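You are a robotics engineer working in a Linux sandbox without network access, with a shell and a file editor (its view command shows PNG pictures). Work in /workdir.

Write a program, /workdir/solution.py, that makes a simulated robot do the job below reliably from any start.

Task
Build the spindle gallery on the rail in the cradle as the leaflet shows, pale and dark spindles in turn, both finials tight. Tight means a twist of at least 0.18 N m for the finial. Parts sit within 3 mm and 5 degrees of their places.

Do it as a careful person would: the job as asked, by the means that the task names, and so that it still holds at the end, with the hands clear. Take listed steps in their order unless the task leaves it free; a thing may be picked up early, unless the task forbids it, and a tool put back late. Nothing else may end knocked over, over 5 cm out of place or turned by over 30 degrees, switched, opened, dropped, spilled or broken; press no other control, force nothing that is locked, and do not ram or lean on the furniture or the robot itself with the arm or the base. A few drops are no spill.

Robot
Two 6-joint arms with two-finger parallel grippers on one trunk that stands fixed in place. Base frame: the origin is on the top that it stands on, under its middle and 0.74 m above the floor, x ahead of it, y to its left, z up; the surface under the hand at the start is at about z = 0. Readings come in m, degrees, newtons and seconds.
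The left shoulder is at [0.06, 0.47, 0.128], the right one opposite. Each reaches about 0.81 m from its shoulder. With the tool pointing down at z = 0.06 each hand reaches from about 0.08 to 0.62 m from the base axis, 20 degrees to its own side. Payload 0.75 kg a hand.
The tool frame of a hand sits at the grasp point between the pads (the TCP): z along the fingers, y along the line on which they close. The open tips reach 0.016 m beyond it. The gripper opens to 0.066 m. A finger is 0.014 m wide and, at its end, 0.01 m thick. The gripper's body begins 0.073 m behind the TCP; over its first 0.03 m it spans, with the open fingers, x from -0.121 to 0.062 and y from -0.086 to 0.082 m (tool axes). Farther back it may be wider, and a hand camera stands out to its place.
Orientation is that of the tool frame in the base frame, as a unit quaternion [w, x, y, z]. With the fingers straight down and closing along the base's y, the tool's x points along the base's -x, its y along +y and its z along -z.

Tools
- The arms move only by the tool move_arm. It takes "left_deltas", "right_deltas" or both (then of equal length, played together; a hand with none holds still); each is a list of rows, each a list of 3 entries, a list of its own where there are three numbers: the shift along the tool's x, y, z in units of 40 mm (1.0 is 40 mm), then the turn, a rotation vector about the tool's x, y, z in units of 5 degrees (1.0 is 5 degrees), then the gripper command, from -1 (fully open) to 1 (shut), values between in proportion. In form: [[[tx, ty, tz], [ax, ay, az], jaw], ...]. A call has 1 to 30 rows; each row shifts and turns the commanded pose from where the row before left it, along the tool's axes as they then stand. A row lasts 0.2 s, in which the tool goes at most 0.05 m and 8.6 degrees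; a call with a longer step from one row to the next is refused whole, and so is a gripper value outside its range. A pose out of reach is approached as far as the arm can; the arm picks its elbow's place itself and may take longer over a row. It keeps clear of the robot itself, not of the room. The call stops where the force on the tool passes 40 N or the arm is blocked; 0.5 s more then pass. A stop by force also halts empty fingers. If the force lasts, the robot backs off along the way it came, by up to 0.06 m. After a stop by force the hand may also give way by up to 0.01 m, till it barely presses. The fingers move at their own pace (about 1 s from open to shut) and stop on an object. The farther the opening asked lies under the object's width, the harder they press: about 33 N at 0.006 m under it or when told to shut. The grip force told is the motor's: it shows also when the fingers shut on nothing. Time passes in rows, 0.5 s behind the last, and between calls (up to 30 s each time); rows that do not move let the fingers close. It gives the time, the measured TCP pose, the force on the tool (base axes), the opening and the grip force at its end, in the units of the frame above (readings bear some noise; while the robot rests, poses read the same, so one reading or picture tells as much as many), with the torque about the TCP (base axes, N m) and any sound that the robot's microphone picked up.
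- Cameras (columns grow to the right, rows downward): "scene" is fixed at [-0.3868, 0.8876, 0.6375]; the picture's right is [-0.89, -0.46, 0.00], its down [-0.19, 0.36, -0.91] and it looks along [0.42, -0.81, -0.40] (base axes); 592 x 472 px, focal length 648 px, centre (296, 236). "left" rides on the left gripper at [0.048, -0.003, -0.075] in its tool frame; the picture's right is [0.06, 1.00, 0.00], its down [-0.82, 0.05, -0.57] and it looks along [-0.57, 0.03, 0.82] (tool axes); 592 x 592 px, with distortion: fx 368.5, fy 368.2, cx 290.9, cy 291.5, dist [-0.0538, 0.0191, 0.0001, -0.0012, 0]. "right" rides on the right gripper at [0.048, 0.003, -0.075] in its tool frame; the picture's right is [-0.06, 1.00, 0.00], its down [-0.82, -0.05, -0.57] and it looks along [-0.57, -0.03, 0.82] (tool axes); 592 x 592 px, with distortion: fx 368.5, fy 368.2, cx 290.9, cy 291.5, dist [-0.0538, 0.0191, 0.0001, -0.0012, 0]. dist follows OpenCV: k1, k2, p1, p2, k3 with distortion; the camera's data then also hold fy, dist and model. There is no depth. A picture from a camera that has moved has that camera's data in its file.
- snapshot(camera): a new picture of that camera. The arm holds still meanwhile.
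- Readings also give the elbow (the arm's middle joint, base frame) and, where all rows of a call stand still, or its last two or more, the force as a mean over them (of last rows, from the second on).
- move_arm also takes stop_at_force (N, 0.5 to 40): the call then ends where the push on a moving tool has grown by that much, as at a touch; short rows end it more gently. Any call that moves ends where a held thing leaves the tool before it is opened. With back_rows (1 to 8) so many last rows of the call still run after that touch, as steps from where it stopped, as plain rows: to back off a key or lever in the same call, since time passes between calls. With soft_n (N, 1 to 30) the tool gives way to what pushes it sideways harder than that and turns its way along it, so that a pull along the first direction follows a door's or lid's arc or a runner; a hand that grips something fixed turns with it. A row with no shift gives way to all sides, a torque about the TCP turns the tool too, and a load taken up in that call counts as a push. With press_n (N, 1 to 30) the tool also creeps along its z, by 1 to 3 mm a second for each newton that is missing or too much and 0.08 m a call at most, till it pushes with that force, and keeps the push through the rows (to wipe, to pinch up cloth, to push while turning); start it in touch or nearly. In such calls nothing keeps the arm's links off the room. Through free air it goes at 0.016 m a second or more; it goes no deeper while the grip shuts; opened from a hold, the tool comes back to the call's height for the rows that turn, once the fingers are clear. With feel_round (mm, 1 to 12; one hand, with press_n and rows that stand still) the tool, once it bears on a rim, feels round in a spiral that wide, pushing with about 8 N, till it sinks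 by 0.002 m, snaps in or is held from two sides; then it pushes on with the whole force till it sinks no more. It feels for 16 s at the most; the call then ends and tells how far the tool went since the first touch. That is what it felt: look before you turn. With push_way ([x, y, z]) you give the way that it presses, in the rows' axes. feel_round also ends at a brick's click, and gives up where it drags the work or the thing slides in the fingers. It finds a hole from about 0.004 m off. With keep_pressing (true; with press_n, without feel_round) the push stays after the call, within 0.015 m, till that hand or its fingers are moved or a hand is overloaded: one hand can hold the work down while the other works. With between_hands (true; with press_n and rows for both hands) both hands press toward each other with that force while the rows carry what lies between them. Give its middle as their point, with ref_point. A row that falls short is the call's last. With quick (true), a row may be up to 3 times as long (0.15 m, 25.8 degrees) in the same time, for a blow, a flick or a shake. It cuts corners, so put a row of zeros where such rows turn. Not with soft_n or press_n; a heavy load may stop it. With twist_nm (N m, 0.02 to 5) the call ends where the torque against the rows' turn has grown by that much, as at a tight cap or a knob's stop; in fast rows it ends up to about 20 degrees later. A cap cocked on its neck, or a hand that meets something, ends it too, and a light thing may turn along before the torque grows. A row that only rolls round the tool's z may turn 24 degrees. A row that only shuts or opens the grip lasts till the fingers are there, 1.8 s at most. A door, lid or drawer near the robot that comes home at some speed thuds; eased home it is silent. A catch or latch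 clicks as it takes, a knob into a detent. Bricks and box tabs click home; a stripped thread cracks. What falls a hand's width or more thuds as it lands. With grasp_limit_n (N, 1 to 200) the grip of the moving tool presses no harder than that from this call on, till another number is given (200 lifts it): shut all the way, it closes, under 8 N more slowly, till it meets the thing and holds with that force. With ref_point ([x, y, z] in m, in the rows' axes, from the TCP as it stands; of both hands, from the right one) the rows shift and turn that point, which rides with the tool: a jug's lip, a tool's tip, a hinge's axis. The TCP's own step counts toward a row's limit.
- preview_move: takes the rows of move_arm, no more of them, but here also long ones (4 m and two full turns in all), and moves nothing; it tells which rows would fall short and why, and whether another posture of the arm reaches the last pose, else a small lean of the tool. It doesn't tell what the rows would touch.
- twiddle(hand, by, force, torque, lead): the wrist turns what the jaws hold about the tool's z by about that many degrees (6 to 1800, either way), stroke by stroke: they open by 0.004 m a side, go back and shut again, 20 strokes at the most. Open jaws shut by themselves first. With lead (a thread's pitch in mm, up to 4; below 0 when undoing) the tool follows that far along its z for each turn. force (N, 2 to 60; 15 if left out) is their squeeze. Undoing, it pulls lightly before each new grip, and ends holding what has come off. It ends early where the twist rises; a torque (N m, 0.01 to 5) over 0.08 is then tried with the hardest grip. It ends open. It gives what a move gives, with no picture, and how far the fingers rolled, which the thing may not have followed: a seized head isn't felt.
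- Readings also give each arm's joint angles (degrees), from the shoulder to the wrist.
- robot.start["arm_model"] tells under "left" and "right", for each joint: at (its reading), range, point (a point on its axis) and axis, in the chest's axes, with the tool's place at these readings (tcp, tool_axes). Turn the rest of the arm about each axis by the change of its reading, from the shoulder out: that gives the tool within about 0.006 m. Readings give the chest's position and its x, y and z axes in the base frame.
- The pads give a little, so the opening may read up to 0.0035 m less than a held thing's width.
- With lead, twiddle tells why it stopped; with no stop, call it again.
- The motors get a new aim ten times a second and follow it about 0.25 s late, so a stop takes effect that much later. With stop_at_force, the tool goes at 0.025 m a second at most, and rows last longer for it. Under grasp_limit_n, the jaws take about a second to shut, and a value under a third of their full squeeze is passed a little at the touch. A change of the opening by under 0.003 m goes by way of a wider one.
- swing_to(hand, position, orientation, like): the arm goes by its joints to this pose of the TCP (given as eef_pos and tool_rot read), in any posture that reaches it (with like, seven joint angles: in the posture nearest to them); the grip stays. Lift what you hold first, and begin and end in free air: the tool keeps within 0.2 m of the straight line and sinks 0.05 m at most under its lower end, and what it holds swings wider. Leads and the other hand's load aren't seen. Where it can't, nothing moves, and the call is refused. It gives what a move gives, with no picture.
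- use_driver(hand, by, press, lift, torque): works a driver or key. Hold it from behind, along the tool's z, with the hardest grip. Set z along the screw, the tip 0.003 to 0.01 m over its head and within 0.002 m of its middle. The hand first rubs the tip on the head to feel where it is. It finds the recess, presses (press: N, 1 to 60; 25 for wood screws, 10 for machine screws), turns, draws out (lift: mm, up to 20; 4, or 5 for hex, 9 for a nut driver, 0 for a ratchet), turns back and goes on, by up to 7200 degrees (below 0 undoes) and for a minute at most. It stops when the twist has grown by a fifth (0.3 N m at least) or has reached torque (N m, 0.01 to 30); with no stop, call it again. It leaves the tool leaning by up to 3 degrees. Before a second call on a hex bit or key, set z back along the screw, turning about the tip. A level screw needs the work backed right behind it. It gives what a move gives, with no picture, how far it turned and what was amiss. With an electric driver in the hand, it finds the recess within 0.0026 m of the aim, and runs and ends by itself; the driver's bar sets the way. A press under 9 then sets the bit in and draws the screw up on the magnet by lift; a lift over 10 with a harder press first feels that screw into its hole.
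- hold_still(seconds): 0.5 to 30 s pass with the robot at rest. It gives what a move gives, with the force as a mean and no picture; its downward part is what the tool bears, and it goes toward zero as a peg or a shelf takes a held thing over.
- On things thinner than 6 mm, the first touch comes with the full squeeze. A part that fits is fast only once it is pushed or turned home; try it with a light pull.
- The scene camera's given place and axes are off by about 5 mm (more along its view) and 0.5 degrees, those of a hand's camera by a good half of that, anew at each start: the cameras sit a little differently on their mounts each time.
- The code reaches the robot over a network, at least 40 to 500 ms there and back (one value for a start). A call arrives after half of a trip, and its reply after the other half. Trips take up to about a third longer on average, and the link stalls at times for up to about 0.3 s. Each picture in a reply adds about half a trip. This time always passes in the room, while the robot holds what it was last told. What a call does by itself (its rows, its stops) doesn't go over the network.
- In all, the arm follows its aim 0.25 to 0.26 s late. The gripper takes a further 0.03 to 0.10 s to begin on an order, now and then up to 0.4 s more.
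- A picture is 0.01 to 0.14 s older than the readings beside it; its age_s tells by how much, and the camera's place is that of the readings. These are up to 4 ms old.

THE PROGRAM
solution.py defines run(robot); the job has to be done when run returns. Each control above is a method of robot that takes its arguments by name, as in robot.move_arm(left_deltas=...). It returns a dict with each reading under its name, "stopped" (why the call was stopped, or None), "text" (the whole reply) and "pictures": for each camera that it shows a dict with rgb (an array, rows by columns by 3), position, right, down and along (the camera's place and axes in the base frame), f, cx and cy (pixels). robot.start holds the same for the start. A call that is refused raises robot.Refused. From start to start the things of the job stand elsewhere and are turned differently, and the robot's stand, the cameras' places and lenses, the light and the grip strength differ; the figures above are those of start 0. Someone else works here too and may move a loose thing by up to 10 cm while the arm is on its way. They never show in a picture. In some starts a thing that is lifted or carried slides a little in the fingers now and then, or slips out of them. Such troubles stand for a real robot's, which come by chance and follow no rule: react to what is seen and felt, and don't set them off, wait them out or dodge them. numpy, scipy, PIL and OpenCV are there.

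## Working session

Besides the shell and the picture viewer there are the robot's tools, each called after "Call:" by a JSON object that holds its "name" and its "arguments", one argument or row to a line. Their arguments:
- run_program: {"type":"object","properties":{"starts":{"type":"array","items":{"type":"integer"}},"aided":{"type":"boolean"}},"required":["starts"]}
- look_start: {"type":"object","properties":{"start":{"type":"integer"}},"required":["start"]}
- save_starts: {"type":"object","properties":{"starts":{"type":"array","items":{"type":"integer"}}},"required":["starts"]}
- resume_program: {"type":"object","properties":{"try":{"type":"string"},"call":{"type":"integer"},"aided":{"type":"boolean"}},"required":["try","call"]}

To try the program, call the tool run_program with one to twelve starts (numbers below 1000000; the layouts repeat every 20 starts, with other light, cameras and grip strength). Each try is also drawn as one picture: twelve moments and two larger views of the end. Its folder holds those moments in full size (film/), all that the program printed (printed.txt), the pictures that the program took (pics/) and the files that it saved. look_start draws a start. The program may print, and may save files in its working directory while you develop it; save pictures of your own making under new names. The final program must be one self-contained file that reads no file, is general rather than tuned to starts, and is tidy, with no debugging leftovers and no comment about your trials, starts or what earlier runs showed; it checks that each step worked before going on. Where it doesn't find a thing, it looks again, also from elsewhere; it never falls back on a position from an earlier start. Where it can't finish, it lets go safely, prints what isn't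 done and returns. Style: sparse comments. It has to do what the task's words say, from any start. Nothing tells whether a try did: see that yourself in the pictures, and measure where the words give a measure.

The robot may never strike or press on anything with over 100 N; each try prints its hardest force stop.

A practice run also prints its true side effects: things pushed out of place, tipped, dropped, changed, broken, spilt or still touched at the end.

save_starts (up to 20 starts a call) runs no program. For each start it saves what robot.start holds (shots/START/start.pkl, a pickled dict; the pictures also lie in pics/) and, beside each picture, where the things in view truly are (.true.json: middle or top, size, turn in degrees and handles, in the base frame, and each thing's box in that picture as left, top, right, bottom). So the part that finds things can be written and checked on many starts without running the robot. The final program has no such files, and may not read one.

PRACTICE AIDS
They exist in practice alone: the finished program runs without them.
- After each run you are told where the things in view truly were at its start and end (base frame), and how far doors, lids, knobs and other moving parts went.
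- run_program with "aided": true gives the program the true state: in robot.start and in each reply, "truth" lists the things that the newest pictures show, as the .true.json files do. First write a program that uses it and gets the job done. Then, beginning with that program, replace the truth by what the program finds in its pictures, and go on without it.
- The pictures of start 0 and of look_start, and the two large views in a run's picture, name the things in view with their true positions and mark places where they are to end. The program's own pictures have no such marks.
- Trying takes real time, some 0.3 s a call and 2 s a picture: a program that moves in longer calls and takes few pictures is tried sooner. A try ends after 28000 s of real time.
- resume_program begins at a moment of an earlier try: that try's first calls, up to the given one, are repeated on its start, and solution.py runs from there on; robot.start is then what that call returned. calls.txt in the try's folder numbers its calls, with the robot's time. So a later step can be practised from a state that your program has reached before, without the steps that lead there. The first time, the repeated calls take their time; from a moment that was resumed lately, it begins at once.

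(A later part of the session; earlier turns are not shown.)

```bash
cd /workdir; cat src/g_job.py
```

```text
# ---------------------------------------------------------------- finding things

LOOKOUTS = ((170, 140, 0), (280, 160, 0), (270, 340, 0), (80, 250, 0), (140, 260, -90), (200, 10, 0),
            (380, 280, 0), (330, 450, 0), (170, 400, -60))
CRUISE = 115


class Scout:
    """Moves the arms about, one at a time, and keeps the map up to date."""

    def __init__(self, robot):
        self.world = World()
        self.arms = {side: Arm(robot, self.world, side) for side in SHOULDER}
        self.rail, self.leaflet, self.spindle_rack, self.post_rack, self.top = (
            Thing(self.world, kind) for kind in ("rail", "leaflet", "spindle rack", "post rack", "top rail"))
        self.posts = [Thing(self.world, "post") for _ in POST_PLACES]
        self.spindles = [Thing(self.world, "spindle") for _ in SPINDLE_PLACES]
        self.finials = [Thing(self.world, "finial") for _ in range(2)]
        self.racks = {self.post_rack: POST_PLACES, self.spindle_rack: SPINDLE_PLACES}
        for (rack, places), parts in zip(self.racks.items(), (self.posts, self.spindles)):
            for part, T in zip(parts, places):
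                part.put(rack, T, IN_HOLE)
        self.views, self.busy = [], None

    def load(self, arm):
        return next((t for t in self.world.things if t.parent is arm), None)

    def hull(self, arm):
        part = self.load(arm)
        return Crowd([(np.eye(4), hand_solids(arm.width))] + ([(part.local, SOLIDS[part.kind])] if part else []))

    def travel(self, arm, goal):
        """Up, across at the lowest height that is clear, and down."""
        if self.busy not in (arm, None):
            self.park(self.busy)
        self.busy, hand = arm, self.hull(arm)
        room, here, routes = obstacles(self.world), arm.place, []
        least = max(T[2, 3] + max(CRUISE - apply(T, hand.points)[:, 2].min(), 0) for T in (here, goal))
        for z in np.arange(least, max(least + 1, 345), 20):
            A, B = (within_reach(arm.side, pose(z=z - T[2, 3]) @ T) for T in (here, goal))
            routes.append((min(room.gap(hand, T) for T in path(arm.side, A, B, 20)), A, B))
            if routes[-1][0] >= 15:
                break
        _, A, B = max(routes, key=lambda r: r[0])
        arm.move(*[T for T, end in ((A, here), (B, goal)) if norm(T - end) > 1], goal, step=30 if self.load(arm) else 40)

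    def park(self, arm):
        self.busy = None
        self.travel(arm, rest_pose(arm.side))
        self.busy = None

    def vantage(self, arm, T, point):
        """T, drawn back to bring a point into the camera's view, as far as there is room."""
        room, along = obstacles(self.world), (T @ arm.mount)[:2, 2]
        back = pose(*-25 * along / norm(along))
        for _ in range(6):
            ray = apply(inv(T @ arm.mount), point)
            if ray[2] > 0.83 * norm(ray) or room.gap(self.hull(arm), back @ T) < 12 or not reachable(arm.side, back @ T):
                break
            T = back @ T
        return T

    def lookout(self, side, x, y, yaw=0):
        arm = self.arms[side]
        self.travel(arm, pose(x, y, 300, rz=yaw) @ DOWN)
        if arm.width < 64 and not self.load(arm):
            arm.grip(FULL_OPENING)
        view = arm.look()
        if arm.width > 64:
            self.world.calibrate(view)
        self.anchor(view)
        self.views.append(view)

    def lookouts(self, side):
        sign = 1 if side == "left" else -1
        return [(side, x, sign * y, sign * yaw) for x, y, yaw in LOOKOUTS]

    def anchor(self, view):
        self.arms[view.side].advance(view.q)
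        view.camera = self.arms[view.side].camera(view)
        if self.rail.known and self.world.in_sight(view, self.rail) > 150:
            self.world.observe(view, self.rail, least=0.7)

    def vacancies(self, part):
        """The berths in which a lost part may stand."""
        return []

    def guesses(self, thing):
        """Where a thing may be, as (holder, pose, spread)."""
        for berth in sorted(self.vacancies(thing), key=lambda b: norm(berth_place(b)[:2, 3] - thing.last[:2, 3]))[:3]:
            yield *berth, (0.2, 0.2, 2, 0.3, 0.3, 0.3)
        pattern = PATTERNS[thing.kind]
        for score, T in self.world.search(self.views, pattern):
            if pattern.turns == 180 and T[:2, 0] @ thing.last[:2, 0] < 0:
                T = T @ pose(rz=180)
            for rest in pattern.rests if score > 0.5 else ():
                yield None, T @ rest, ON_TABLE

    def locate(self, thing):
        """Searches the pictures at hand for a thing and checks each guess against its outline."""
        before, best = self.world.save(), (0.6, None)
        for guess in self.guesses(thing):
            thing.put(*guess)
            if thing is self.leaflet:
                return True
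            shares = [0]
            for view in sorted(self.views, key=lambda v: -self.world.in_sight(v, thing))[:2]:
                self.arms[view.side].advance(view.q)
                shares.append(self.world.observe(view, thing, least=0.6, widest=10) or 0)
                if shares[-1] >= 0.6:
                    break
            print("  guess", thing.kind, unpose(thing.place).round(), np.round(shares, 2))
            best = max(best, (shares[-1], self.world.save()), key=lambda b: b[0])
            self.world.restore(before)
            if best[0] > 0.88:
                break
        if best[1]:
            self.world.restore(best[1])
        return thing.known

    def find(self, thing):
        """Looks from one place after another, those near where the thing was last seen first."""
        near = thing.last[:2, 3]
        spots = self.lookouts("left") + self.lookouts("right")
        spots.sort(key=lambda spot: norm(near - (spot[1] + 40, spot[2])))
        for spot in spots:
            self.lookout(*spot)
            if self.locate(thing):
                return
        raise Trouble(f"the {thing.kind} is nowhere to be seen")

    def survey(self):
        for arm in self.arms.values():
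            arm.move(pose(z=max(290 - arm.place[2, 3], 5)) @ arm.place)
        self.park(self.arms["left"])
        for side in ("right", "left"):
            for spot in self.lookouts(side)[3::-1]:
                self.lookout(*spot)
        self.chart()

    def chart(self):
        if not (self.rail.known or self.locate(self.rail)):
            self.find(self.rail)
        for view in sorted(self.views, key=lambda v: -self.world.in_sight(v, self.rail)):
            self.anchor(view)
        for thing in (self.leaflet, *self.racks, self.top, *self.finials):
            if not (thing.known or self.locate(thing)):
                self.find(thing)

    def sort_spindles(self):
        """Tells the rack's places apart: three dark spindles, four pale ones and an empty hole."""
        rack, tones = self.spindle_rack, [[] for _ in self.spindles]
        arm = self.arms["left" if rack.place[1, 3] > 0 else "right"]
        for dx, dy in ((-20, 0), (10, 40), (10, -40), (-50, 0)):
            self.travel(arm, pose(rack.place[0, 3] + dx, rack.place[1, 3] + dy, 250) @ DOWN)
            view = arm.look()
            self.see(view, rack)
            to_camera = inv(view.camera)
            order = sorted(range(len(self.spindles)), key=lambda i: -norm((to_camera @ self.spindles[i].place)[:3, 3]))
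            bodies = moved(to_camera @ rack.place, SHAPES[rack.kind][1:2])
            for i in order:
                bodies += moved(to_camera @ self.spindles[i].place, [("hole", [lathe((3, -28))]), ("pale", SPINDLE[:3])])
            hidden = [(None, pieces) for _, pieces in moved(inv(arm.mount), finger_bodies(view.width))]
            light = np.log(view.image + 10).mean(-1)
            labels = view.paint(bodies + hidden)[0]
            wood = np.median(light[labels == 1])
            for k, i in enumerate(order):
                hole = view.paint(bodies[:2 * k + 2] + [(None, [])] + bodies[2 * k + 3:] + hidden)[0] == 2 * k + 2
                body = labels == 2 * k + 3
                if hole.sum() > 12 and body.sum() > 60:
                    tones[i].append((np.median(light[body]) - wood, np.median(light[hole]) - wood))
            if all(tones):
                body, hole = np.array([np.mean(t, 0) for t in tones]).T
                order = np.argsort(body)
                rest = order[3:][np.argsort(hole[order[3:]])]
                if body[order[3]] - body[order[2]] > 0.2 and hole[rest[1]] - hole[rest[0]] > 0.15:
                    for i, spindle in enumerate(self.spindles):
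                        spindle.kind = "dark" if i in order[:3] else "pale"
                    self.spindles.pop(rest[0]).lose()
                    return
        raise Trouble("the spindles cannot be told apart")

    def see(self, view, thing, least=0.5):
        """Brings the place of a thing on the table up to date."""
        if thing is self.rail:
            for doubt in (0, 1):
                self.arms[view.side].bias.loosen(doubt * np.array([0.3, 0.5, 0.5, 1.5, 1.5, 1.5]))
                share = self.world.observe(view, thing, least=0.55)
                if share is None or share >= 0.55 or self.world.in_sight(view, thing) < 150:
                    return
            raise Trouble("the rail is not where it was expected")
        else:
            thing.loosen((1.5, 1.5, 0, 0, 0, 0.7))
            share = self.world.follow(view, thing, (10, 10, 0.2, 0.15, 0.15, 6))
            if (share or 0) < least:
                thing.lose()
                raise Trouble(f"the {thing.kind} is not where it was")


# ---------------------------------------------------------------- the job

# For each part: the points that have to find their holes, and how far they sink from there to the seat.
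FEET = {"post": ([(0, 0, -49)], 14), "pale": ([(0, 0, -38)], 10), "dark": ([(0, 0, -38)], 10),
        "top rail": ([(-POST_X, 0, -8), (POST_X, 0, -8)], 27), "finial": ([(0, 0, -18)], 11)}
NUDGES = np.array([(0, 0), (0, 0), (1.5, 0), (-1.5, 0), (0, 1.2), (0, -1.2), (3, 0), (-3, 0)])
TOP_LEAD = np.array([0.7, 0])
SLIDES = [pose(x, 0, z, ry=tilt) for x, z, tilt in ((0, -7, 0), (0, 7, 0), (0, 0, 9), (0, 0, -9), (6, 0, 0), (-6, 0, 0),
                                                    (0, -14, 0), (0, 0, 20), (0, 0, -20))]
FINIAL_Z, TOP_RAIL_TOP, FINGERTIP, STROKE = 117, 99, 17, 150


def misfit(part, berth):
    """How far the part's feet are from their places in a berth: x, y and z for each."""
    feet = FEET[part.kind][0]
    return apply(inv(berth_place(berth)) @ part.place, feet) - feet


def carrier(part, berth, x=0, y=0, z=0):
    """The pose of the tool that holds the part at that offset from a berth."""
    return berth_place(berth) @ pose(x, y, z) @ inv(part.local)


class Job(Scout):
    def __init__(self, robot):
        super().__init__(robot)
        self.steps, self.tight, self.aim, self.shunned = [], set(), None, []

    @property
    def done(self):
        """The parts of the first steps, as far as these are finished."""
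        parts = []
        for kind, seat in self.steps:
            part = self.occupant(seat)
            if not part or misfit(part, seat)[:, 2].max() > 2.2 or kind == "finial" and part not in self.tight:
                break
            parts.append(part)
        return parts

    def penalty(self, side, T, width):
        """What speaks against a pose of the tool: the robot's own body, or trouble that came there before."""
        offs = [unpose(inv(S) @ T) for other, S in self.shunned if other == side]
        repeats = sum(norm(off[:3]) < 15 and norm(off[3:]) < 12 for off in offs)
        return 4 * repeats + (0, 5, 15, np.inf)[self.arms[side].cramp(T, width)]

    def list_steps(self):
        """The leaflet's order; within each step, the seats that are hardest to reach come first."""
        rightward = 1 if self.rail.place[1, 0] < 0 else -1
        rows = (("post", (-POST_X, POST_X), 62), ("pale", (90, 30, -30, -90), 55), ("dark", (60, 0, -60), 55),
                ("top rail", (0,), 91), ("finial", (-POST_X, POST_X), FINIAL_Z))
        self.steps = [(kind, Berth(self.rail, pose(rightward * x, 0, z))) for kind, xs, z in rows for x in xs]

    def occupant(self, berth):
        place = berth_place(berth)[:3, 3]
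        return next((t for t in self.world.things if t.parent is berth.holder and t.known
                     and norm(t.place[:3, 3] - place) < 14), None)

    def vacancies(self, part):
        holes = [Berth(rack, T) for rack, places in self.racks.items() for T in places
                 if part.kind in COLUMNS and rack.known and (rack is self.post_rack) == (part.kind == "post")]
        seats = [seat for kind, seat in self.steps if kind == part.kind]
        return [berth for berth in seats + holes if not self.occupant(berth)]

    def stopovers(self, planner, part):
        if part.kind not in COLUMNS:
            return planner.table_berths(part, PATTERNS[part.kind].rests[0] @ pose(rz=90))
        return [berth for berth in self.vacancies(part) if berth is not self.steps[len(self.done)][1]]

    def pick(self, route):
        arm, part, G = self.arms[route.side], route.part, route.grasp
        support, opening, self.aim = part.parent or part, GRIPS[part.kind][1], (arm.side, route.begin @ G)
        part.put(part.parent, part.local @ inv(part.place) @ route.begin,
                 IN_HOLE if part.parent else (3, 3, 0.2, 0.15, 0.15, 1))
        hover = pose(z=max(145 - (part.place @ G)[2, 3], 60)) @ part.place @ G
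        self.travel(arm, self.vantage(arm, hover, part.place[:3, 3]))
        arm.grip(opening)
        view = arm.look()
        if self.world.in_sight(view, support) > 20:
            self.see(view, support, 0.55)
        above = pose(z=hover[2, 3] - (part.place @ G)[2, 3]) @ part.place @ G
        if norm(above[:2, 3] - arm.place[:2, 3]) > 20:
            self.travel(arm, above)
        for height in (35, 12, 0, 10, 0, 10, 0):
            arm.move(pose(z=height) @ part.place @ G, step=15)
            self.see(arm.look(), support, 0.4)
            off = unpose(inv(part.place @ G) @ arm.place)
            if height == 0 and norm(off[:2]) < 2 and abs(off[2]) < 2.5:
                break
        if norm(off[:2]) > 4.5 or not -(10 if part.kind == "post" else 5) < off[2] < 5:
            raise Trouble(f"the hand does not get to the {part.kind}")
        self.close_on(arm, part)
        local = inv(arm.place) @ part.place
        local[1, 3] = 0
        part.put(arm, local, (1.5, 1, 1.5, 3, 3, 2 if GRIPS[part.kind][3] > 15 else 0.1))
        arm.move(pose(z=16) @ arm.place, step=8)
        arm.move(pose(z=35) @ arm.place, step=15)
        self.check_hold(arm, part)

    def close_on(self, arm, part, force=200):
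        arm.grip(0, grasp_limit_n=force)
        if abs(arm.width + 1.2 - GRIPS[part.kind][0]) > 2.8:
            part.lose()
            raise Trouble(f"the fingers missed the {part.kind}")

    def check_hold(self, arm, part):
        """Takes a picture and measures in it how the part lies in the fingers."""
        view = arm.look()
        if arm.empty:
            raise Trouble(f"the {part.kind} has slipped out")
        part.loosen((0.2, 0.05, 0.2, 0.1, 0.4, 0.05))
        self.world.follow(view, part, (2.5, 0.5, 3, 0.7, 4, 0.5), SLIDES)
        return view

    def sight(self, arm, part, berth):
        view = self.check_hold(arm, part)
        self.see(view, berth.holder, 0.3)
        return misfit(part, berth)

    def line_up(self, arm, part, berth, nudge, heights):
        for height in heights:
            arm.move(carrier(part, berth, *nudge, height), step=10)
            off = self.sight(arm, part, berth)
            print("  hover", off.round(1).tolist())
            if height < heights[0] and norm(off[:, :2] - nudge, axis=1).max() < 0.9:
                break

    def push(self, arm, part, berth, nudge, height, enough):
        """Lowers the held part till it meets something. Gives how far its feet then are from their seats."""
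        arrived = arm.move(carrier(part, berth, *nudge, height), step=1.5, stop_at_force=14)
        off = self.sight(arm, part, berth)
        print("  pushed", off.round(1).tolist(), arrived)
        stalled = height < 0 or not arrived and np.ptp(off[:, 2]) < 3  # the joints' friction alone can end a guarded move
        if stalled and off[:, 2].max() > enough:
            arm.press(5)
            off = self.sight(arm, part, berth)
            print("  pressed", off.round(1).tolist())
        return off

    def insert(self, arm, part, berth):
        """Lines the held part up over its holes and pushes it in; a finial only as far as its thread."""
        depth = FEET[part.kind][1]
        aim, enough = {"top rail": (depth - 8, depth - 3), "finial": (-4, 7)}.get(part.kind, (-4, 1.2))
        self.aim = arm.side, carrier(part, berth)
        self.travel(arm, carrier(part, berth, z=depth + 22))
        for nudge in NUDGES + (TOP_LEAD if part is self.top else 0):
            self.sight(arm, part, berth)
            for y in (35, -35) if part is self.top else ():  # it hides the gallery from straight above
                arm.move(carrier(part, berth, 0, y, depth + 18), step=15)
                self.sight(arm, part, berth)
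            self.line_up(arm, part, berth, nudge, depth + np.array([10, 5, 4, 4, 4]))
            off = self.push(arm, part, berth, nudge, aim, enough)
            if off[:, 2].max() < depth - 3:
                return
            print("! retry", part.kind, off.round(1).tolist())
            arm.move(carrier(part, berth, *off[:, :2].mean(0), max(depth + 18, off[:, 2].max() + 12)), step=8)
        raise Trouble(f"the {part.kind} does not go into its seat")

    def lower_on_tenons(self, arm, part, berth):
        """Brings the top rail, which is on the studs, down over the ends of the spindles."""
        for nudge in NUDGES + TOP_LEAD:
            off = misfit(part, berth)
            if off[:, 2].max() < 12 or norm(off[:, :2] - nudge, axis=1).max() > 1.5:
                self.line_up(arm, part, berth, nudge, (18, 15))
            if self.push(arm, part, berth, nudge, -4, 1.2)[:, 2].max() < 7:
                return
            print("! tenons")
        raise Trouble("the top rail does not go over the spindles")

    def set_down(self, arm, part, berth):
        def tool(height):
            return pose(z=height) @ berth.local @ inv(part.local)

        self.travel(arm, tool(40))
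        self.anchor(self.check_hold(arm, part))
        arm.move(tool(12), step=10)
        arm.move(tool(-8), step=1.5, stop_at_force=12)

    def let_go(self, arm, part):
        """Lays the held part on a clear spot of the table, however it sits in the fingers."""
        lowest = apply(arm.place, self.hull(arm).points)[:, 2].min()
        rest = pose(*-part.place[:2, 3], 5 - lowest) @ part.place
        tools = [berth.local @ inv(part.local) for berth in Planner(self.world, self.penalty).table_berths(part, rest)]
        goal = next((T for T in tools if reachable(arm.side, T)), None)
        if goal is None:
            raise Trouble(f"there is no place to leave the {part.kind}")
        self.travel(arm, pose(z=25) @ goal)
        arm.move(pose(z=-12) @ goal, step=1.5, stop_at_force=12)
        arm.grip(GRIPS[part.kind][1])
        part.lose()
        arm.move(pose(z=60) @ arm.place, step=15)

    def deliver(self, arm, part, berths):
        """Takes the held part to the first of the berths that its grasp allows, and leaves it there."""
        planner = Planner(self.world, self.penalty)
        options = (planner.leave(arm.side, part, inv(part.local), b) for b in berths + self.stopovers(planner, part))
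        berth = next((b for cost, b in options if cost < np.inf), None)
        if berth is None:
            self.let_go(arm, part)
        elif berth.holder is None:
            self.set_down(arm, part, berth)
            arm.grip(GRIPS[part.kind][0] + 14)
            part.put(None, pose(*(part.place - berth.local)[:2, 3]) @ berth.local, (3, 3, 0.2, 0.15, 0.15, 1))
            arm.move(pose(z=40) @ arm.place, step=15)
            self.see(arm.look(), part)
        elif part.kind == "finial":
            self.insert(arm, part, berth)
            arm.roll(STROKE - arm.q[5], twist_nm=0.08, grasp_limit_n=15, press_n=5)
            part.put(self.rail, berth.local @ pose(z=5), (0.2, 0.2, 1.5, 0.2, 0.2, 0.1))
        else:
            self.insert(arm, part, berth)
            if part is self.top:
                self.lower_on_tenons(arm, part, berth)
            arm.grip(GRIPS[part.kind][0] + 10)
            part.put(*berth, IN_HOLE)
            arm.move(pose(z=30) @ arm.place, step=15)
            self.confirm(arm, part)

    def confirm(self, arm, part):
        """Measures how a part that was let go stands in its holes."""
        view = arm.look()
        self.see(view, part.parent, 0.3)
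        part.loosen((0.2, 0.2, 1.5, 0.2, 0.3, 0.1))
        share = self.world.follow(view, part, (0.4, 0.4, 5, 0.4, 1, 0.2))
        print("  confirm", part.kind, share, part.value.round(1))
        if share is not None and share < 0.3:
            part.lose()
            raise Trouble(f"the {part.kind} does not stand where it was left")

    def regrip(self, arm, finial, force):
        """Opens, rises, winds the wrist back and takes the finial afresh. Gives the finial's height over its seat."""
        def tool(height):  # a post that leans outward would lift the top rail's far end once the finial is snug
            middle = apply(self.rail.place, (np.copysign(POST_X - 0.5, finial.local[0, 3]), 0, finial.local[2, 3] + height))
            return pose(*middle, rz=heading(arm.place @ DOWN)) @ grasp("finial")

        arm.grip(40)
        arm.move(tool(16), step=10)
        arm.roll(-STROKE - arm.q[5])
        for heights in ((0,), (10, 0), (10, 0), ()):
            view = arm.look()
            self.see(view, self.rail)
            finial.loosen((0.1, 0.1, 1, 0, 0, 0))
            if (self.world.follow(view, finial, (0.5, 0.5, 4, 0.5, 0.5, 0.1)) or 0) < 0.3:
                finial.lose()
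                raise Trouble("the finial is not on its stud")
            off = unpose(inv(tool(0)) @ arm.place)
            print("  finial at", round(finial.local[2, 3] - FINIAL_Z, 2), "hand off", off.round(1))
            if norm(off[:2]) < 1.8 and abs(off[2]) < 2.5:
                break
            for height in heights:
                arm.move(tool(height), step=10)
        self.close_on(arm, finial, force)
        return finial.local[2, 3] - FINIAL_Z

    def screw(self, finial):
        """Runs a finial down its stud with a light grip, then tightens it with the full one."""
        arm = self.arms[min(SHOULDER, key=lambda side: stretch(side, finial.place @ DOWN))]
        arm = self.busy if self.busy and norm(self.busy.place[:3, 3] - finial.place[:3, 3]) < 25 else arm
        if norm(arm.place[:3, 3] - finial.place[:3, 3]) > 25:
            self.travel(arm, pose(*finial.place[:3, 3] + (0, 0, 45)) @ grasp("finial"))
            self.see(arm.look(), self.rail)
        snug, strokes = False, 0
        for count in range(24):
            height = self.regrip(arm, finial, 200 if snug else 15)
            if not (snug and height < 1.5):
                feed = {"press_n": 5} if height > 4 and count % 3 == 2 else {"sink": 0.8}
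                snug = not arm.roll(STROKE - arm.q[5], twist_nm=0.08, grasp_limit_n=15, **feed)
            elif arm.roll(49, step=5, twist_nm=max(0.25 - 0.02 * strokes, 0.19)):  # slipping pads creep off in long strokes
                strokes += 1
            else:
                print("  tight", arm.reply[arm.side + "_ft_torque"], arm.q[5].round(1), arm.reply["stopped"][:150])
                arm.press(5)
                arm.grip(48)
                arm.move(pose(z=45) @ arm.place, step=15)
                self.confirm(arm, finial)
                self.press_home(arm, finial)
                return self.tight.add(finial)
        raise Trouble("the finial does not come tight")

    def press_home(self, arm, finial):
        """Feels with the fingertips that the top rail is still down, and presses it down if it is not."""
        def tool(x, height):
            spot = apply(self.rail.place, (x * np.sign(finial.local[0, 3]), 0, TOP_RAIL_TOP + FINGERTIP + height))
            return pose(*spot, rz=heading(arm.place @ DOWN)) @ DOWN

        x = next((x for x in (0, 20, 40, 60) if reachable(arm.side, tool(x, 25), 575)), 80)
        arm.grip(4)
        self.travel(arm, tool(x, 40))
        for nudge in (0, -3, 3):
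            self.see(arm.look(), self.rail, 0)
            arm.move(tool(x, 10), step=10)
            arm.move(tool(x + nudge, -6), step=1.5, stop_at_force=14)
            arm.press(6)
            self.see(arm.look(), self.rail, 0)
            height = arm.place[2, 3] - tool(x, 0)[2, 3]
            print("  top rail felt at", x, height.round(1), (inv(self.rail.place) @ arm.place)[:2, 3].round(1))
            arm.move(tool(x, 25), step=15)
            if height < 2:
                return
        raise Trouble("the top rail does not go down")

    def advance(self):
        """Does the next thing that the state of the work calls for."""
        if not self.steps:
            self.survey()
            return self.list_steps()
        if len(self.spindles) == len(SPINDLE_PLACES) and self.spindle_rack.known:
            return self.sort_spindles()
        kind, seat = self.steps[len(self.done)]
        if self.busy and self.load(self.busy):
            return self.deliver(self.busy, self.load(self.busy), [seat])
        for thing in (*self.racks, self.top, *self.finials, *self.posts, *self.spindles):
            if not thing.known:
                self.views = []
                return self.find(thing)
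        part = self.occupant(seat)
        if part and kind == "finial":
            return self.screw(part)
        planner = Planner(self.world, self.penalty)
        parts = [part] if part else [t for t in self.world.things if t.kind == kind and t.known and t not in self.done]
        route = planner.plan(parts, seat, lambda part: self.stopovers(planner, part))
        if not route:
            raise Trouble(f"there is no way to bring the {kind} to its seat")
        print(kind, route.side, round(route.cost, 1), "lean", round(180 - lean(route.grasp)), route.berth.local[:3, 3])
        self.pick(route)
        self.deliver(self.arms[route.side], route.part, [route.berth, seat])

    def back_off(self):
        """Lifts the hand out of the work, and notes it if a part has left the fingers."""
        arm = self.busy
        if self.aim:
            self.shunned.append(self.aim)
        if arm:
            part = self.load(arm)
            if part and arm.empty:
                part.lose()
            if not self.load(arm):
                arm.grip(arm.width + 10)
            arm.move(pose(z=np.clip(200 - arm.place[2, 3], 10, 70)) @ arm.place, step=15)
            if self.rail.known:
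                x, y = self.rail.place[:2, 3]
                self.lookout(arm.side, x - 30, y + np.sign(SHOULDER[arm.side][1]) * 110)

    def work(self):
        troubled, troubles, furthest = False, 0, 0
        for _ in range(100):
            try:
                if troubled:
                    self.back_off()
                troubled, self.aim = False, None
                self.advance()
            except Trouble as trouble:
                print("! Trouble:", trouble)
                troubled, troubles = True, troubles + 1
            if len(self.done) > furthest:
                troubles, furthest = 0, len(self.done)
            if troubles > 6 or self.steps and len(self.done) == len(self.steps):
                break

    def leave(self):
        """Ends with the hands empty and clear of the work."""
        for _ in range(3):
            try:
                arm = self.busy
                if arm and self.load(arm) and not arm.empty:
                    self.let_go(arm, self.load(arm))
                return arm and self.park(arm)
            except Trouble as trouble:
                print("! Trouble:", trouble)


def run(robot):
    job = Job(robot)
    job.work()
    job.leave()
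    if not job.steps:
        print("Not done: the parts were not all found, so nothing was built")
    for kind, _ in job.steps[len(job.done):]:
        print("Not done:", kind)
```

```bash
cd /workdir; cat src/a_geom.py src/b_shapes.py src/c_view.py
```

```text
"""Builds the spindle gallery. Lengths are in mm and angles in degrees."""
import re
from collections import namedtuple
from functools import lru_cache

import cv2
import numpy as np
from numpy.linalg import inv, norm
from scipy.spatial.transform import Rotation

# ---------------------------------------------------------------- geometry


def turn(vector):
    return cv2.Rodrigues(np.radians(np.asarray(vector, float)))[0]


def pose(x=0, y=0, z=0, rx=0, ry=0, rz=0):
    T = np.eye(4)
    T[:3, :3], T[:3, 3] = turn((rx, ry, rz)), (x, y, z)
    return T


def unpose(T):
    return np.r_[T[:3, 3], Rotation.from_matrix(T[:3, :3]).as_rotvec(degrees=True)]


def apply(T, points):
    return np.asarray(points) @ T[:3, :3].T + T[:3, 3]


def between(A, B, share):
    T = A @ pose(0, 0, 0, *share * unpose(inv(A) @ B)[3:])
    T[:3, 3] = A[:3, 3] + share * (B[:3, 3] - A[:3, 3])
    return T


def heading(T):
    return np.degrees(np.arctan2(T[1, 0], T[0, 0]))


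def lean(T):
    return np.degrees(np.arccos(np.clip(T[2, 2], -1, 1)))


DOWN = pose(ry=180)
UPPER_ARM, FOREARM, HAND = 305.9, 300.0, 199.8
SHOULDER = {"left": np.array([60, 470, 128.2]), "right": np.array([60, -470, 128.2])}
FLANGE = turn((0, 90, 0))


def forward(side, q):
    upper = turn((0, 0, q[0])) @ turn((0, q[1], 0))
    fore = upper @ turn((0, q[2] - 90, 0))
    hand = fore @ turn((q[3], 0, 0)) @ turn((0, q[4], 0)) @ turn((q[5], 0, 0))
    T = np.eye(4)
    T[:3, :3] = hand @ FLANGE
    T[:3, 3] = SHOULDER[side] + UPPER_ARM * upper[:, 2] + FOREARM * fore[:, 0] + HAND * hand[:, 0]
    return T


def stretch(side, T):
    return norm(T[:3, 3] - HAND * T[:3, 2] - SHOULDER[side])


def joints(side, T):
    w = T[:3, 3] - HAND * T[:3, 2] - SHOULDER[side]
    a, b, d = UPPER_ARM, FOREARM, np.clip(norm(w), 20, UPPER_ARM + FOREARM - 0.01)
    q0, q1, q2 = np.degrees([
        np.arctan2(w[1], w[0]),
        np.arctan2(np.hypot(w[0], w[1]), w[2]) - np.arccos((a * a + d * d - b * b) / (2 * a * d)),
        np.pi - np.arccos((a * a + b * b - d * d) / (2 * a * b))])
    M = (turn((0, 0, q0)) @ turn((0, q1 + q2 - 90, 0))).T @ T[:3, :3] @ FLANGE.T
    wrist = np.arctan2(M[1, 0], -M[2, 0]), np.arccos(np.clip(M[0, 0], -1, 1)), np.arctan2(M[0, 1], M[0, 2])
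    return np.r_[q0, q1, q2, np.degrees(wrist)]


# ---------------------------------------------------------------- shapes

COLOURS = {"table": (125, 125, 125), "rail": (178, 122, 90), "cradle": (100, 72, 68), "rack": (185, 160, 122),
           "pale": (170, 147, 108), "dark": (78, 53, 40), "post": (135, 85, 58), "hole": (58, 32, 18),
           "steel": (165, 165, 165), "finger": (38, 38, 38), "rail side": (115, 70, 48), "rack side": (125, 105, 75),
           "cradle side": (52, 35, 33), "paper": (200, 200, 200)}
RAIL_TOP, RACK_TOP, POST_X = 27.0, 19.0, 128.0


def block(hx, hy, z0, z1, x=0, y=0):
    return np.array([(x + a * hx, y + b * hy, z) for a in (-1, 1) for b in (-1, 1) for z in (z0, z1)], float)


def lathe(*profile, x=0, y=0):
    a = np.arange(24) * np.pi / 12
    return np.vstack([np.c_[x + 1.005 * r * np.cos(a), y + 1.005 * r * np.sin(a), z + 0 * a] for r, z in profile])


def mirrored(piece):
    return piece * (1, 1, -1)


SPINDLE_END = [lathe((4.5, 15), (5.5, 17.5), (4.2, 21)), lathe((4.2, 21), (6.5, 24), (6.5, 28))]
SPINDLE_TENON = lathe((4, 28), (4, 36.3), (2.5, 38))
SPINDLE = [lathe((4.5, -15), (7, -7), (7, 7), (4.5, 15)), *SPINDLE_END, *map(mirrored, SPINDLE_END), SPINDLE_TENON]
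STUD = lathe((3, 21), (3, 47), (2.2, 48))
SPINDLE_PLACES = [pose(x, y, 47) for x in (-54, -18, 18, 54) for y in (-28, 28)]
POST_PLACES = [pose(x, 0, 54) for x in (-35, 35)]


def slab(colour, hx, hy, z0, z1):
    return [(colour + " side", [block(hx, hy, z0, z1)]), (colour, [block(hx, hy, z1, z1)])]


def holes(z, places, radius=None):
    return ("hole", [lathe((radius, z), x=x, y=y) if radius else block(6.2, 6.2, z, z, x, y) for x, y in places])


# A shape is a list of bodies, each a colour and convex pieces, in the order that they cover one another.
SHAPES = {
    "rail": [*slab("cradle", 172, 34.2, 0, 17.3), *slab("rail", 150, 17, 17.3, RAIL_TOP),
             holes(RAIL_TOP, [(30 * i, 0) for i in range(-3, 4)], 4.1), holes(RAIL_TOP, [(-POST_X, 0), (POST_X, 0)])],
    "spindle rack": [*slab("rack", 75, 48, 0, RACK_TOP), holes(RACK_TOP, [T[:2, 3] for T in SPINDLE_PLACES], 4.3)],
    "post rack": [*slab("rack", 65, 28, 0, RACK_TOP), holes(RACK_TOP, [T[:2, 3] for T in POST_PLACES])],
    "top rail": [*slab("rail", 150, 12, -8, 8), holes(8, [(-POST_X, 0), (POST_X, 0)], 3.5)],
    "leaflet": [("paper", [np.array([(x, y, z) for x in (-215, 215) for y, z in ((0, 0), (134, 265), (193, 0))])])],
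    "post": [("post", [block(11, 11, -35, 21)]), ("steel", [STUD])],
    "spindle": [(None, SPINDLE)],
    "pale": [("pale", SPINDLE)],
    "dark": [("dark", SPINDLE)],
    "lying post": [("post", [block(11, 11, -35, 21), block(6, 6, -49, -35)]), ("steel", [STUD])],
    "lying pale": [("pale", [*SPINDLE, mirrored(SPINDLE_TENON)])],
    "lying dark": [("dark", [*SPINDLE, mirrored(SPINDLE_TENON)])],
    "finial": [("dark", [lathe((11.2, -18), (11.2, -16), (7.6, -11.5)), lathe((4.9, 13.5), (3, 18)),
                         lathe((7.6, -11.5), (14, -4.5), (14, 5.7), (4.9, 13.5))])],
}


def moved(T, bodies):
    return [(colour, [apply(T, piece) for piece in pieces]) for colour, pieces in bodies]


def finger_bodies(width):
    """The fingers as their own camera sees them, and the carriages that hide the corners of the picture."""
    plate = np.array([(7.7, 0, 16.9), (-2.1, 0, 16.9), (7.7, 2.2, 16.9),
                      (-28.1, 7.2, -55), (22.4, 7.2, -55), (22.4, 32.6, -55)]) + (0, width / 2, 0)
    carriage = block(25, 40, -60, -41, y=width / 2 + 56)
    return [("finger", [plate, plate * (1, -1, 1)]), (None, [carriage, carriage * (1, -1, 1)])]


# ---------------------------------------------------------------- pictures

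MOUNT = {"left": pose(47.6, -2.7, -74.1, -28.07, -26.42, 83.63),
         "right": pose(47.5, 2.7, -74.9, -26.83, -28.53, 90.22)}
TONES = {name: np.log(np.array(rgb) + 10.0) for name, rgb in COLOURS.items()}
# A fit: the correction and its covariance, the number of outline points and the share of them found, the same two
# for the points that fix the thing along its length, and a source of other guesses along that length.
Fit = namedtuple("Fit", "step spread count share witnesses lengthwise slides")


def contrast(step):
    """A difference of log colours, with its brightness part played down."""
    return step - 0.7 * step.mean(-1, keepdims=True)


def surprise(step, S):
    return step @ np.linalg.solve(S, step)


class View:
    def __init__(self, side, picture, width=66):
        self.side = side
        u, _, vt = np.linalg.svd(np.c_[picture["right"], picture["down"], picture["along"]])
        camera = pose(*1000 * np.array(picture["position"]))
        camera[:3, :3] = u @ vt
        self.tool = camera @ inv(MOUNT[side])
        self.q, self.width, self.camera = joints(side, self.tool), width, camera
        self.f = np.array([picture["f"], picture.get("fy", picture["f"])])
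        self.c = np.array([picture["cx"], picture["cy"]])
        K = np.array([[self.f[0], 0, self.c[0]], [0, self.f[1], self.c[1]], [0, 0, 1]])
        self.size = np.array(picture["rgb"].shape[1::-1])
        maps = cv2.initUndistortRectifyMap(K, np.array(picture.get("dist", [0] * 5), float), None, K,
                                           tuple(self.size.tolist()), cv2.CV_32FC1)
        sharp = cv2.remap(picture["rgb"].astype(np.float32), *maps, cv2.INTER_CUBIC, borderMode=cv2.BORDER_REPLICATE)
        self.image = cv2.GaussianBlur(np.maximum(sharp, 0), (0, 0), 0.7)

    def project(self, P):
        return P[..., :2] / np.maximum(P[..., 2:], 1) * self.f + self.c

    def rays(self, uv):
        return np.c_[(uv - self.c) / self.f, np.ones(len(uv))]

    def sample(self, uv):
        flat = uv.astype(np.float32).reshape(len(uv), -1, 2)
        values = cv2.remap(self.image, flat, None, cv2.INTER_LINEAR, borderMode=cv2.BORDER_REPLICATE)
        return values.reshape(*uv.shape[:-1], 3)

    def inside(self, uv, margin=4):
        return ((uv > margin) & (uv < self.size - 1 - margin)).all(-1)

    def lookup(self, grid, uv):
        u = np.clip(np.round(uv), 0, self.size - 1).astype(int)
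        return grid[u[..., 1], u[..., 0]]

    def tones(self, hidden):
        """Log colours over the table's own: brightness, redness and warmth."""
        tone = np.log(cv2.GaussianBlur(self.image, (0, 0), 0.8) + 10)
        free = tone[::4, ::4][~hidden[::4, ::4]]
        warmth = free[:, 0] - free[:, 2]
        tone -= np.median(free[warmth <= np.percentile(warmth, 50)], 0) if len(free) else 0
        return tone.mean(-1), tone[..., 0] - tone[..., 1], tone[..., 0] - tone[..., 2]

    def hull(self, P):
        behind = P[:, 2] < 10
        if behind.all():
            return None
        if behind.any():
            a, b = P[behind][:, None], P[~behind][None]
            P = np.vstack([P[~behind], (a + (b - a) * (10 - a[..., 2:]) / (b - a)[..., 2:]).reshape(-1, 3)])
        uv = self.project(P)
        if (uv.max(0) < 0).any() or (uv.min(0) > self.size).any():
            return None
        return P[cv2.convexHull(uv.astype(np.float32), returnPoints=False)[:, 0]]

    def paint(self, bodies):
        """bodies: (colour, pieces in camera axes), the last on top. Gives their labels and their hulls."""
        labels, hulls = np.zeros(self.size[::-1], np.uint8), []
        for label, (colour, pieces) in enumerate(bodies, 1):
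            hulls.append([h for h in map(self.hull, pieces) if h is not None and len(h) > 2])
            for h in hulls[-1]:
                corners = np.round(self.project(h) * 8).astype(np.int32)
                cv2.fillConvexPoly(labels, corners, label, shift=3)
                if colour is None:
                    cv2.polylines(labels, [corners], True, label, 12, shift=3)
        return labels, hulls

    def outline(self, bodies, wanted):
        """Visible outline points of the wanted bodies, their outward normals and the colour step across them."""
        labels, hulls = self.paint(bodies)
        tones = np.array([TONES["table"]] + [TONES.get(colour, [np.nan] * 3) for colour, _ in bodies])
        found = [np.zeros((0, 8))]
        for k in wanted:
            for h in hulls[k]:
                uv, h2 = self.project(h), np.roll(h, -1, 0)
                along = np.roll(uv, -1, 0) - uv
                length = norm(along, axis=1) + 1e-9
                ends = np.cumsum(length)
                s = np.arange(1, ends[-1], np.clip(ends[-1] / 50, 2.5, 4.5))
                i = np.searchsorted(ends, s)
                t = (1 - (ends[i] - s) / length[i])[:, None]
                at, normal = uv[i] + t * along[i], along[i, ::-1] * (1, -1) / length[i, None]
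                t = t * h[i, 2:] / (t * h[i, 2:] + (1 - t) * h2[i, 2:])
                inner, outer = self.lookup(labels, at - 1.5 * normal), self.lookup(labels, at + 2.5 * normal)
                step = contrast(tones[k + 1] - tones[outer])
                keep = self.inside(at) & (inner == k + 1) & (outer <= k) & (norm(step, axis=1) > 0.17)
                found.append(np.c_[h[i] + t * (h2[i] - h[i]), normal, step][keep])
        found = np.vstack(found)
        return found[:, :3], found[:, 3:5], found[:, 5:] / norm(found[:, 5:], axis=1, keepdims=True)

    def profiles(self, uv, normal, step, reach):
        """Along each normal: the offsets, how well the colour step there matches, and its strength."""
        d = np.arange(-reach - 1.5, reach + 1.51, 0.5)
        across = normal[:, None, None, ::-1] * (1, -1) * np.array([-1.2, 0, 1.2])[:, None]
        colour = self.sample(uv[:, None, None] + d[:, None, None] * normal[:, None, None] + across).mean(2)
        a, b = colour[:, :-6], colour[:, 6:]
        match = (contrast(np.log((a + 10) / (b + 10))) * step[:, None]).sum(-1)
        return d[3:-3], match, norm(colour[:, 1:-5] - colour[:, 5:-1], axis=-1)

    def edges(self, uv, normal, step, reach):
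        """Offset of the best edge on each normal, and the trust in it."""
        d, match, strength = self.profiles(uv, normal, step, reach + 1)
        peak = (strength[:, 1:-1] >= strength[:, :-2]) & (strength[:, 1:-1] > strength[:, 2:])
        score = peak * np.tanh(np.maximum(match[:, 1:-1], 0) / 0.25) * np.exp(-(d[1:-1] / reach) ** 2)
        i, k = np.arange(len(uv)), score.argmax(1) + 1
        a, b, c = strength[i, k - 1], strength[i, k], strength[i, k + 1]
        shift = np.clip(0.25 * (a - c) / np.minimum(a - 2 * b + c, -1e-6), -0.5, 0.5)
        return d[k] + shift, peak[i, k - 1] * np.clip((match[i, k] - 0.02) / 0.06, 0, 1)

    def best_shift(self, uv, normal, step, spread):
        """The shift in the picture that lays an outline on its edges best."""
        reach = int(np.clip(2.5 * spread, 6, 50))
        d, match, _ = self.profiles(uv, normal, step, int(1.45 * reach))
        match = cv2.GaussianBlur(np.tanh(np.maximum(match, 0) / 0.2).astype(np.float32), (15, 1), 3)
        grid = np.mgrid[-reach:reach + 1:2, -reach:reach + 1:2].reshape(2, -1).T
        k = np.clip(np.round((grid @ normal.T - d[0]) * 2).astype(int), 0, len(d) - 1)
        score = match[np.arange(len(uv)), k].mean(1) * np.exp(-0.03 * (norm(grid, axis=1) / spread) ** 2)
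        return grid[score.argmax()]

    def slopes(self, M, P, normal):
        """How far outline points move along their normals with the six motions of the frame M."""
        g = normal * self.f / P[:, 2:]
        g = np.c_[g, -(g * P[:, :2]).sum(1) / P[:, 2]]
        return np.c_[g @ M[:3, :3], np.radians(np.cross(P - M[:3, 3], g) @ M[:3, :3])]

    def best_slides(self, P, normal, step, way, weight):
        """The two shifts along way, other than none, that lay an outline on edges best."""
        shifts = np.arange(-45, 45, np.clip(np.median(P[:, 2]) / self.f[0], 0.4, 1))
        uv = self.project(P + shifts[:, None, None] * way)
        ratio = (self.sample(uv - 2 * normal) + 10) / (self.sample(uv + 2 * normal) + 10)
        match = np.tanh(np.maximum((contrast(np.log(ratio)) * step).sum(-1), 0) / 0.2)
        score, found = np.where(self.inside(uv), match, 0.5) @ weight, [0]
        for _ in range(2):
            score[abs(shifts - found[-1]) < 3] = 0
            found.append(shifts[score.argmax()])
        return found[1:]

    def settle(self, M0, S, scene, x, reaches):
        """Draws the outline onto the edges near it, starting from the correction x."""
        weight = inv(S)
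        for reach in reaches:
            M = M0 @ pose(*x)
            P, normal, step = self.outline(*scene(M))
            if len(P) < 12:
                return Fit(x, S, len(P), 0.0, 0, 0.0, None)
            J = self.slopes(M, P, normal)
            offset, trust = self.edges(self.project(P), normal, step, max(reach, 3))
            dx = np.zeros(6)
            for _ in range(6):
                w = trust / (1 + ((J @ dx - offset) / (0.3 * reach)) ** 2) * min(1, 120 / len(P))
                H = J.T @ (w[:, None] * J) + weight
                dx = np.linalg.solve(H, J.T @ (w * offset) - weight @ x)
            x = x + dx
        found = (trust > 0.5) & (abs(J @ dx - offset) < 0.9 + 0.4 * self.f[0] / P[:, 2])
        flow = np.array([self.project(P + way) - self.project(P) for way in M[:3, :3].T])
        across = ((flow * normal).sum(-1) / (norm(flow, axis=-1) + 1e-9)) ** 2
        axis = across.sum(1).argmin()
        witnesses = across[axis].sum() + 6
        lengthwise = (across[axis] @ found + 6 * found.mean()) / witnesses
        slides = lambda: [pose(*np.eye(3)[axis] * d) for d in self.best_slides(P, normal, step, M[:3, axis], across[axis])]
        return Fit(x, inv(H), len(P), found.mean(), witnesses, lengthwise, slides)

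    def fit(self, M0, S, scene, widest=20):
        """Fits a pose, expected at M0 in camera axes with covariance S. scene(M) gives the bodies and those to fit."""
        x, reaches = np.zeros(6), (5, 4, 3, 2)
        P, normal, step = self.outline(*scene(M0))
        if len(P) >= 12:
            J = self.slopes(M0, P, normal)
            spread = min(widest, np.median(np.sqrt((J @ S * J).sum(1))))
            if spread > 3:
                offset = normal @ self.best_shift(self.project(P), normal, step, spread)
                x, reaches = np.linalg.solve(J.T @ J / len(P) + inv(S), J.T @ offset / len(P)), (8, 6, 4, 3, 2)
        first = best = self.settle(M0, S, scene, x, reaches)
        if first.share > 0.3 and first.lengthwise < 0.8:  # long edges and rows of holes also fit where they are not
            for slide in first.slides():
                start = unpose(pose(*first.step) @ slide)
                other = self.settle(M0, S + np.outer(start - first.step, start - first.step), scene, start, (6, 4, 3, 2))
                needed = max(0.12, (surprise(other.step, S) - surprise(first.step, S)) / (6 * other.witnesses + 1))
                if other.share > best.share and other.lengthwise > max(best.lengthwise, first.lengthwise + needed, 0.65):
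                    best = other
        return best
```

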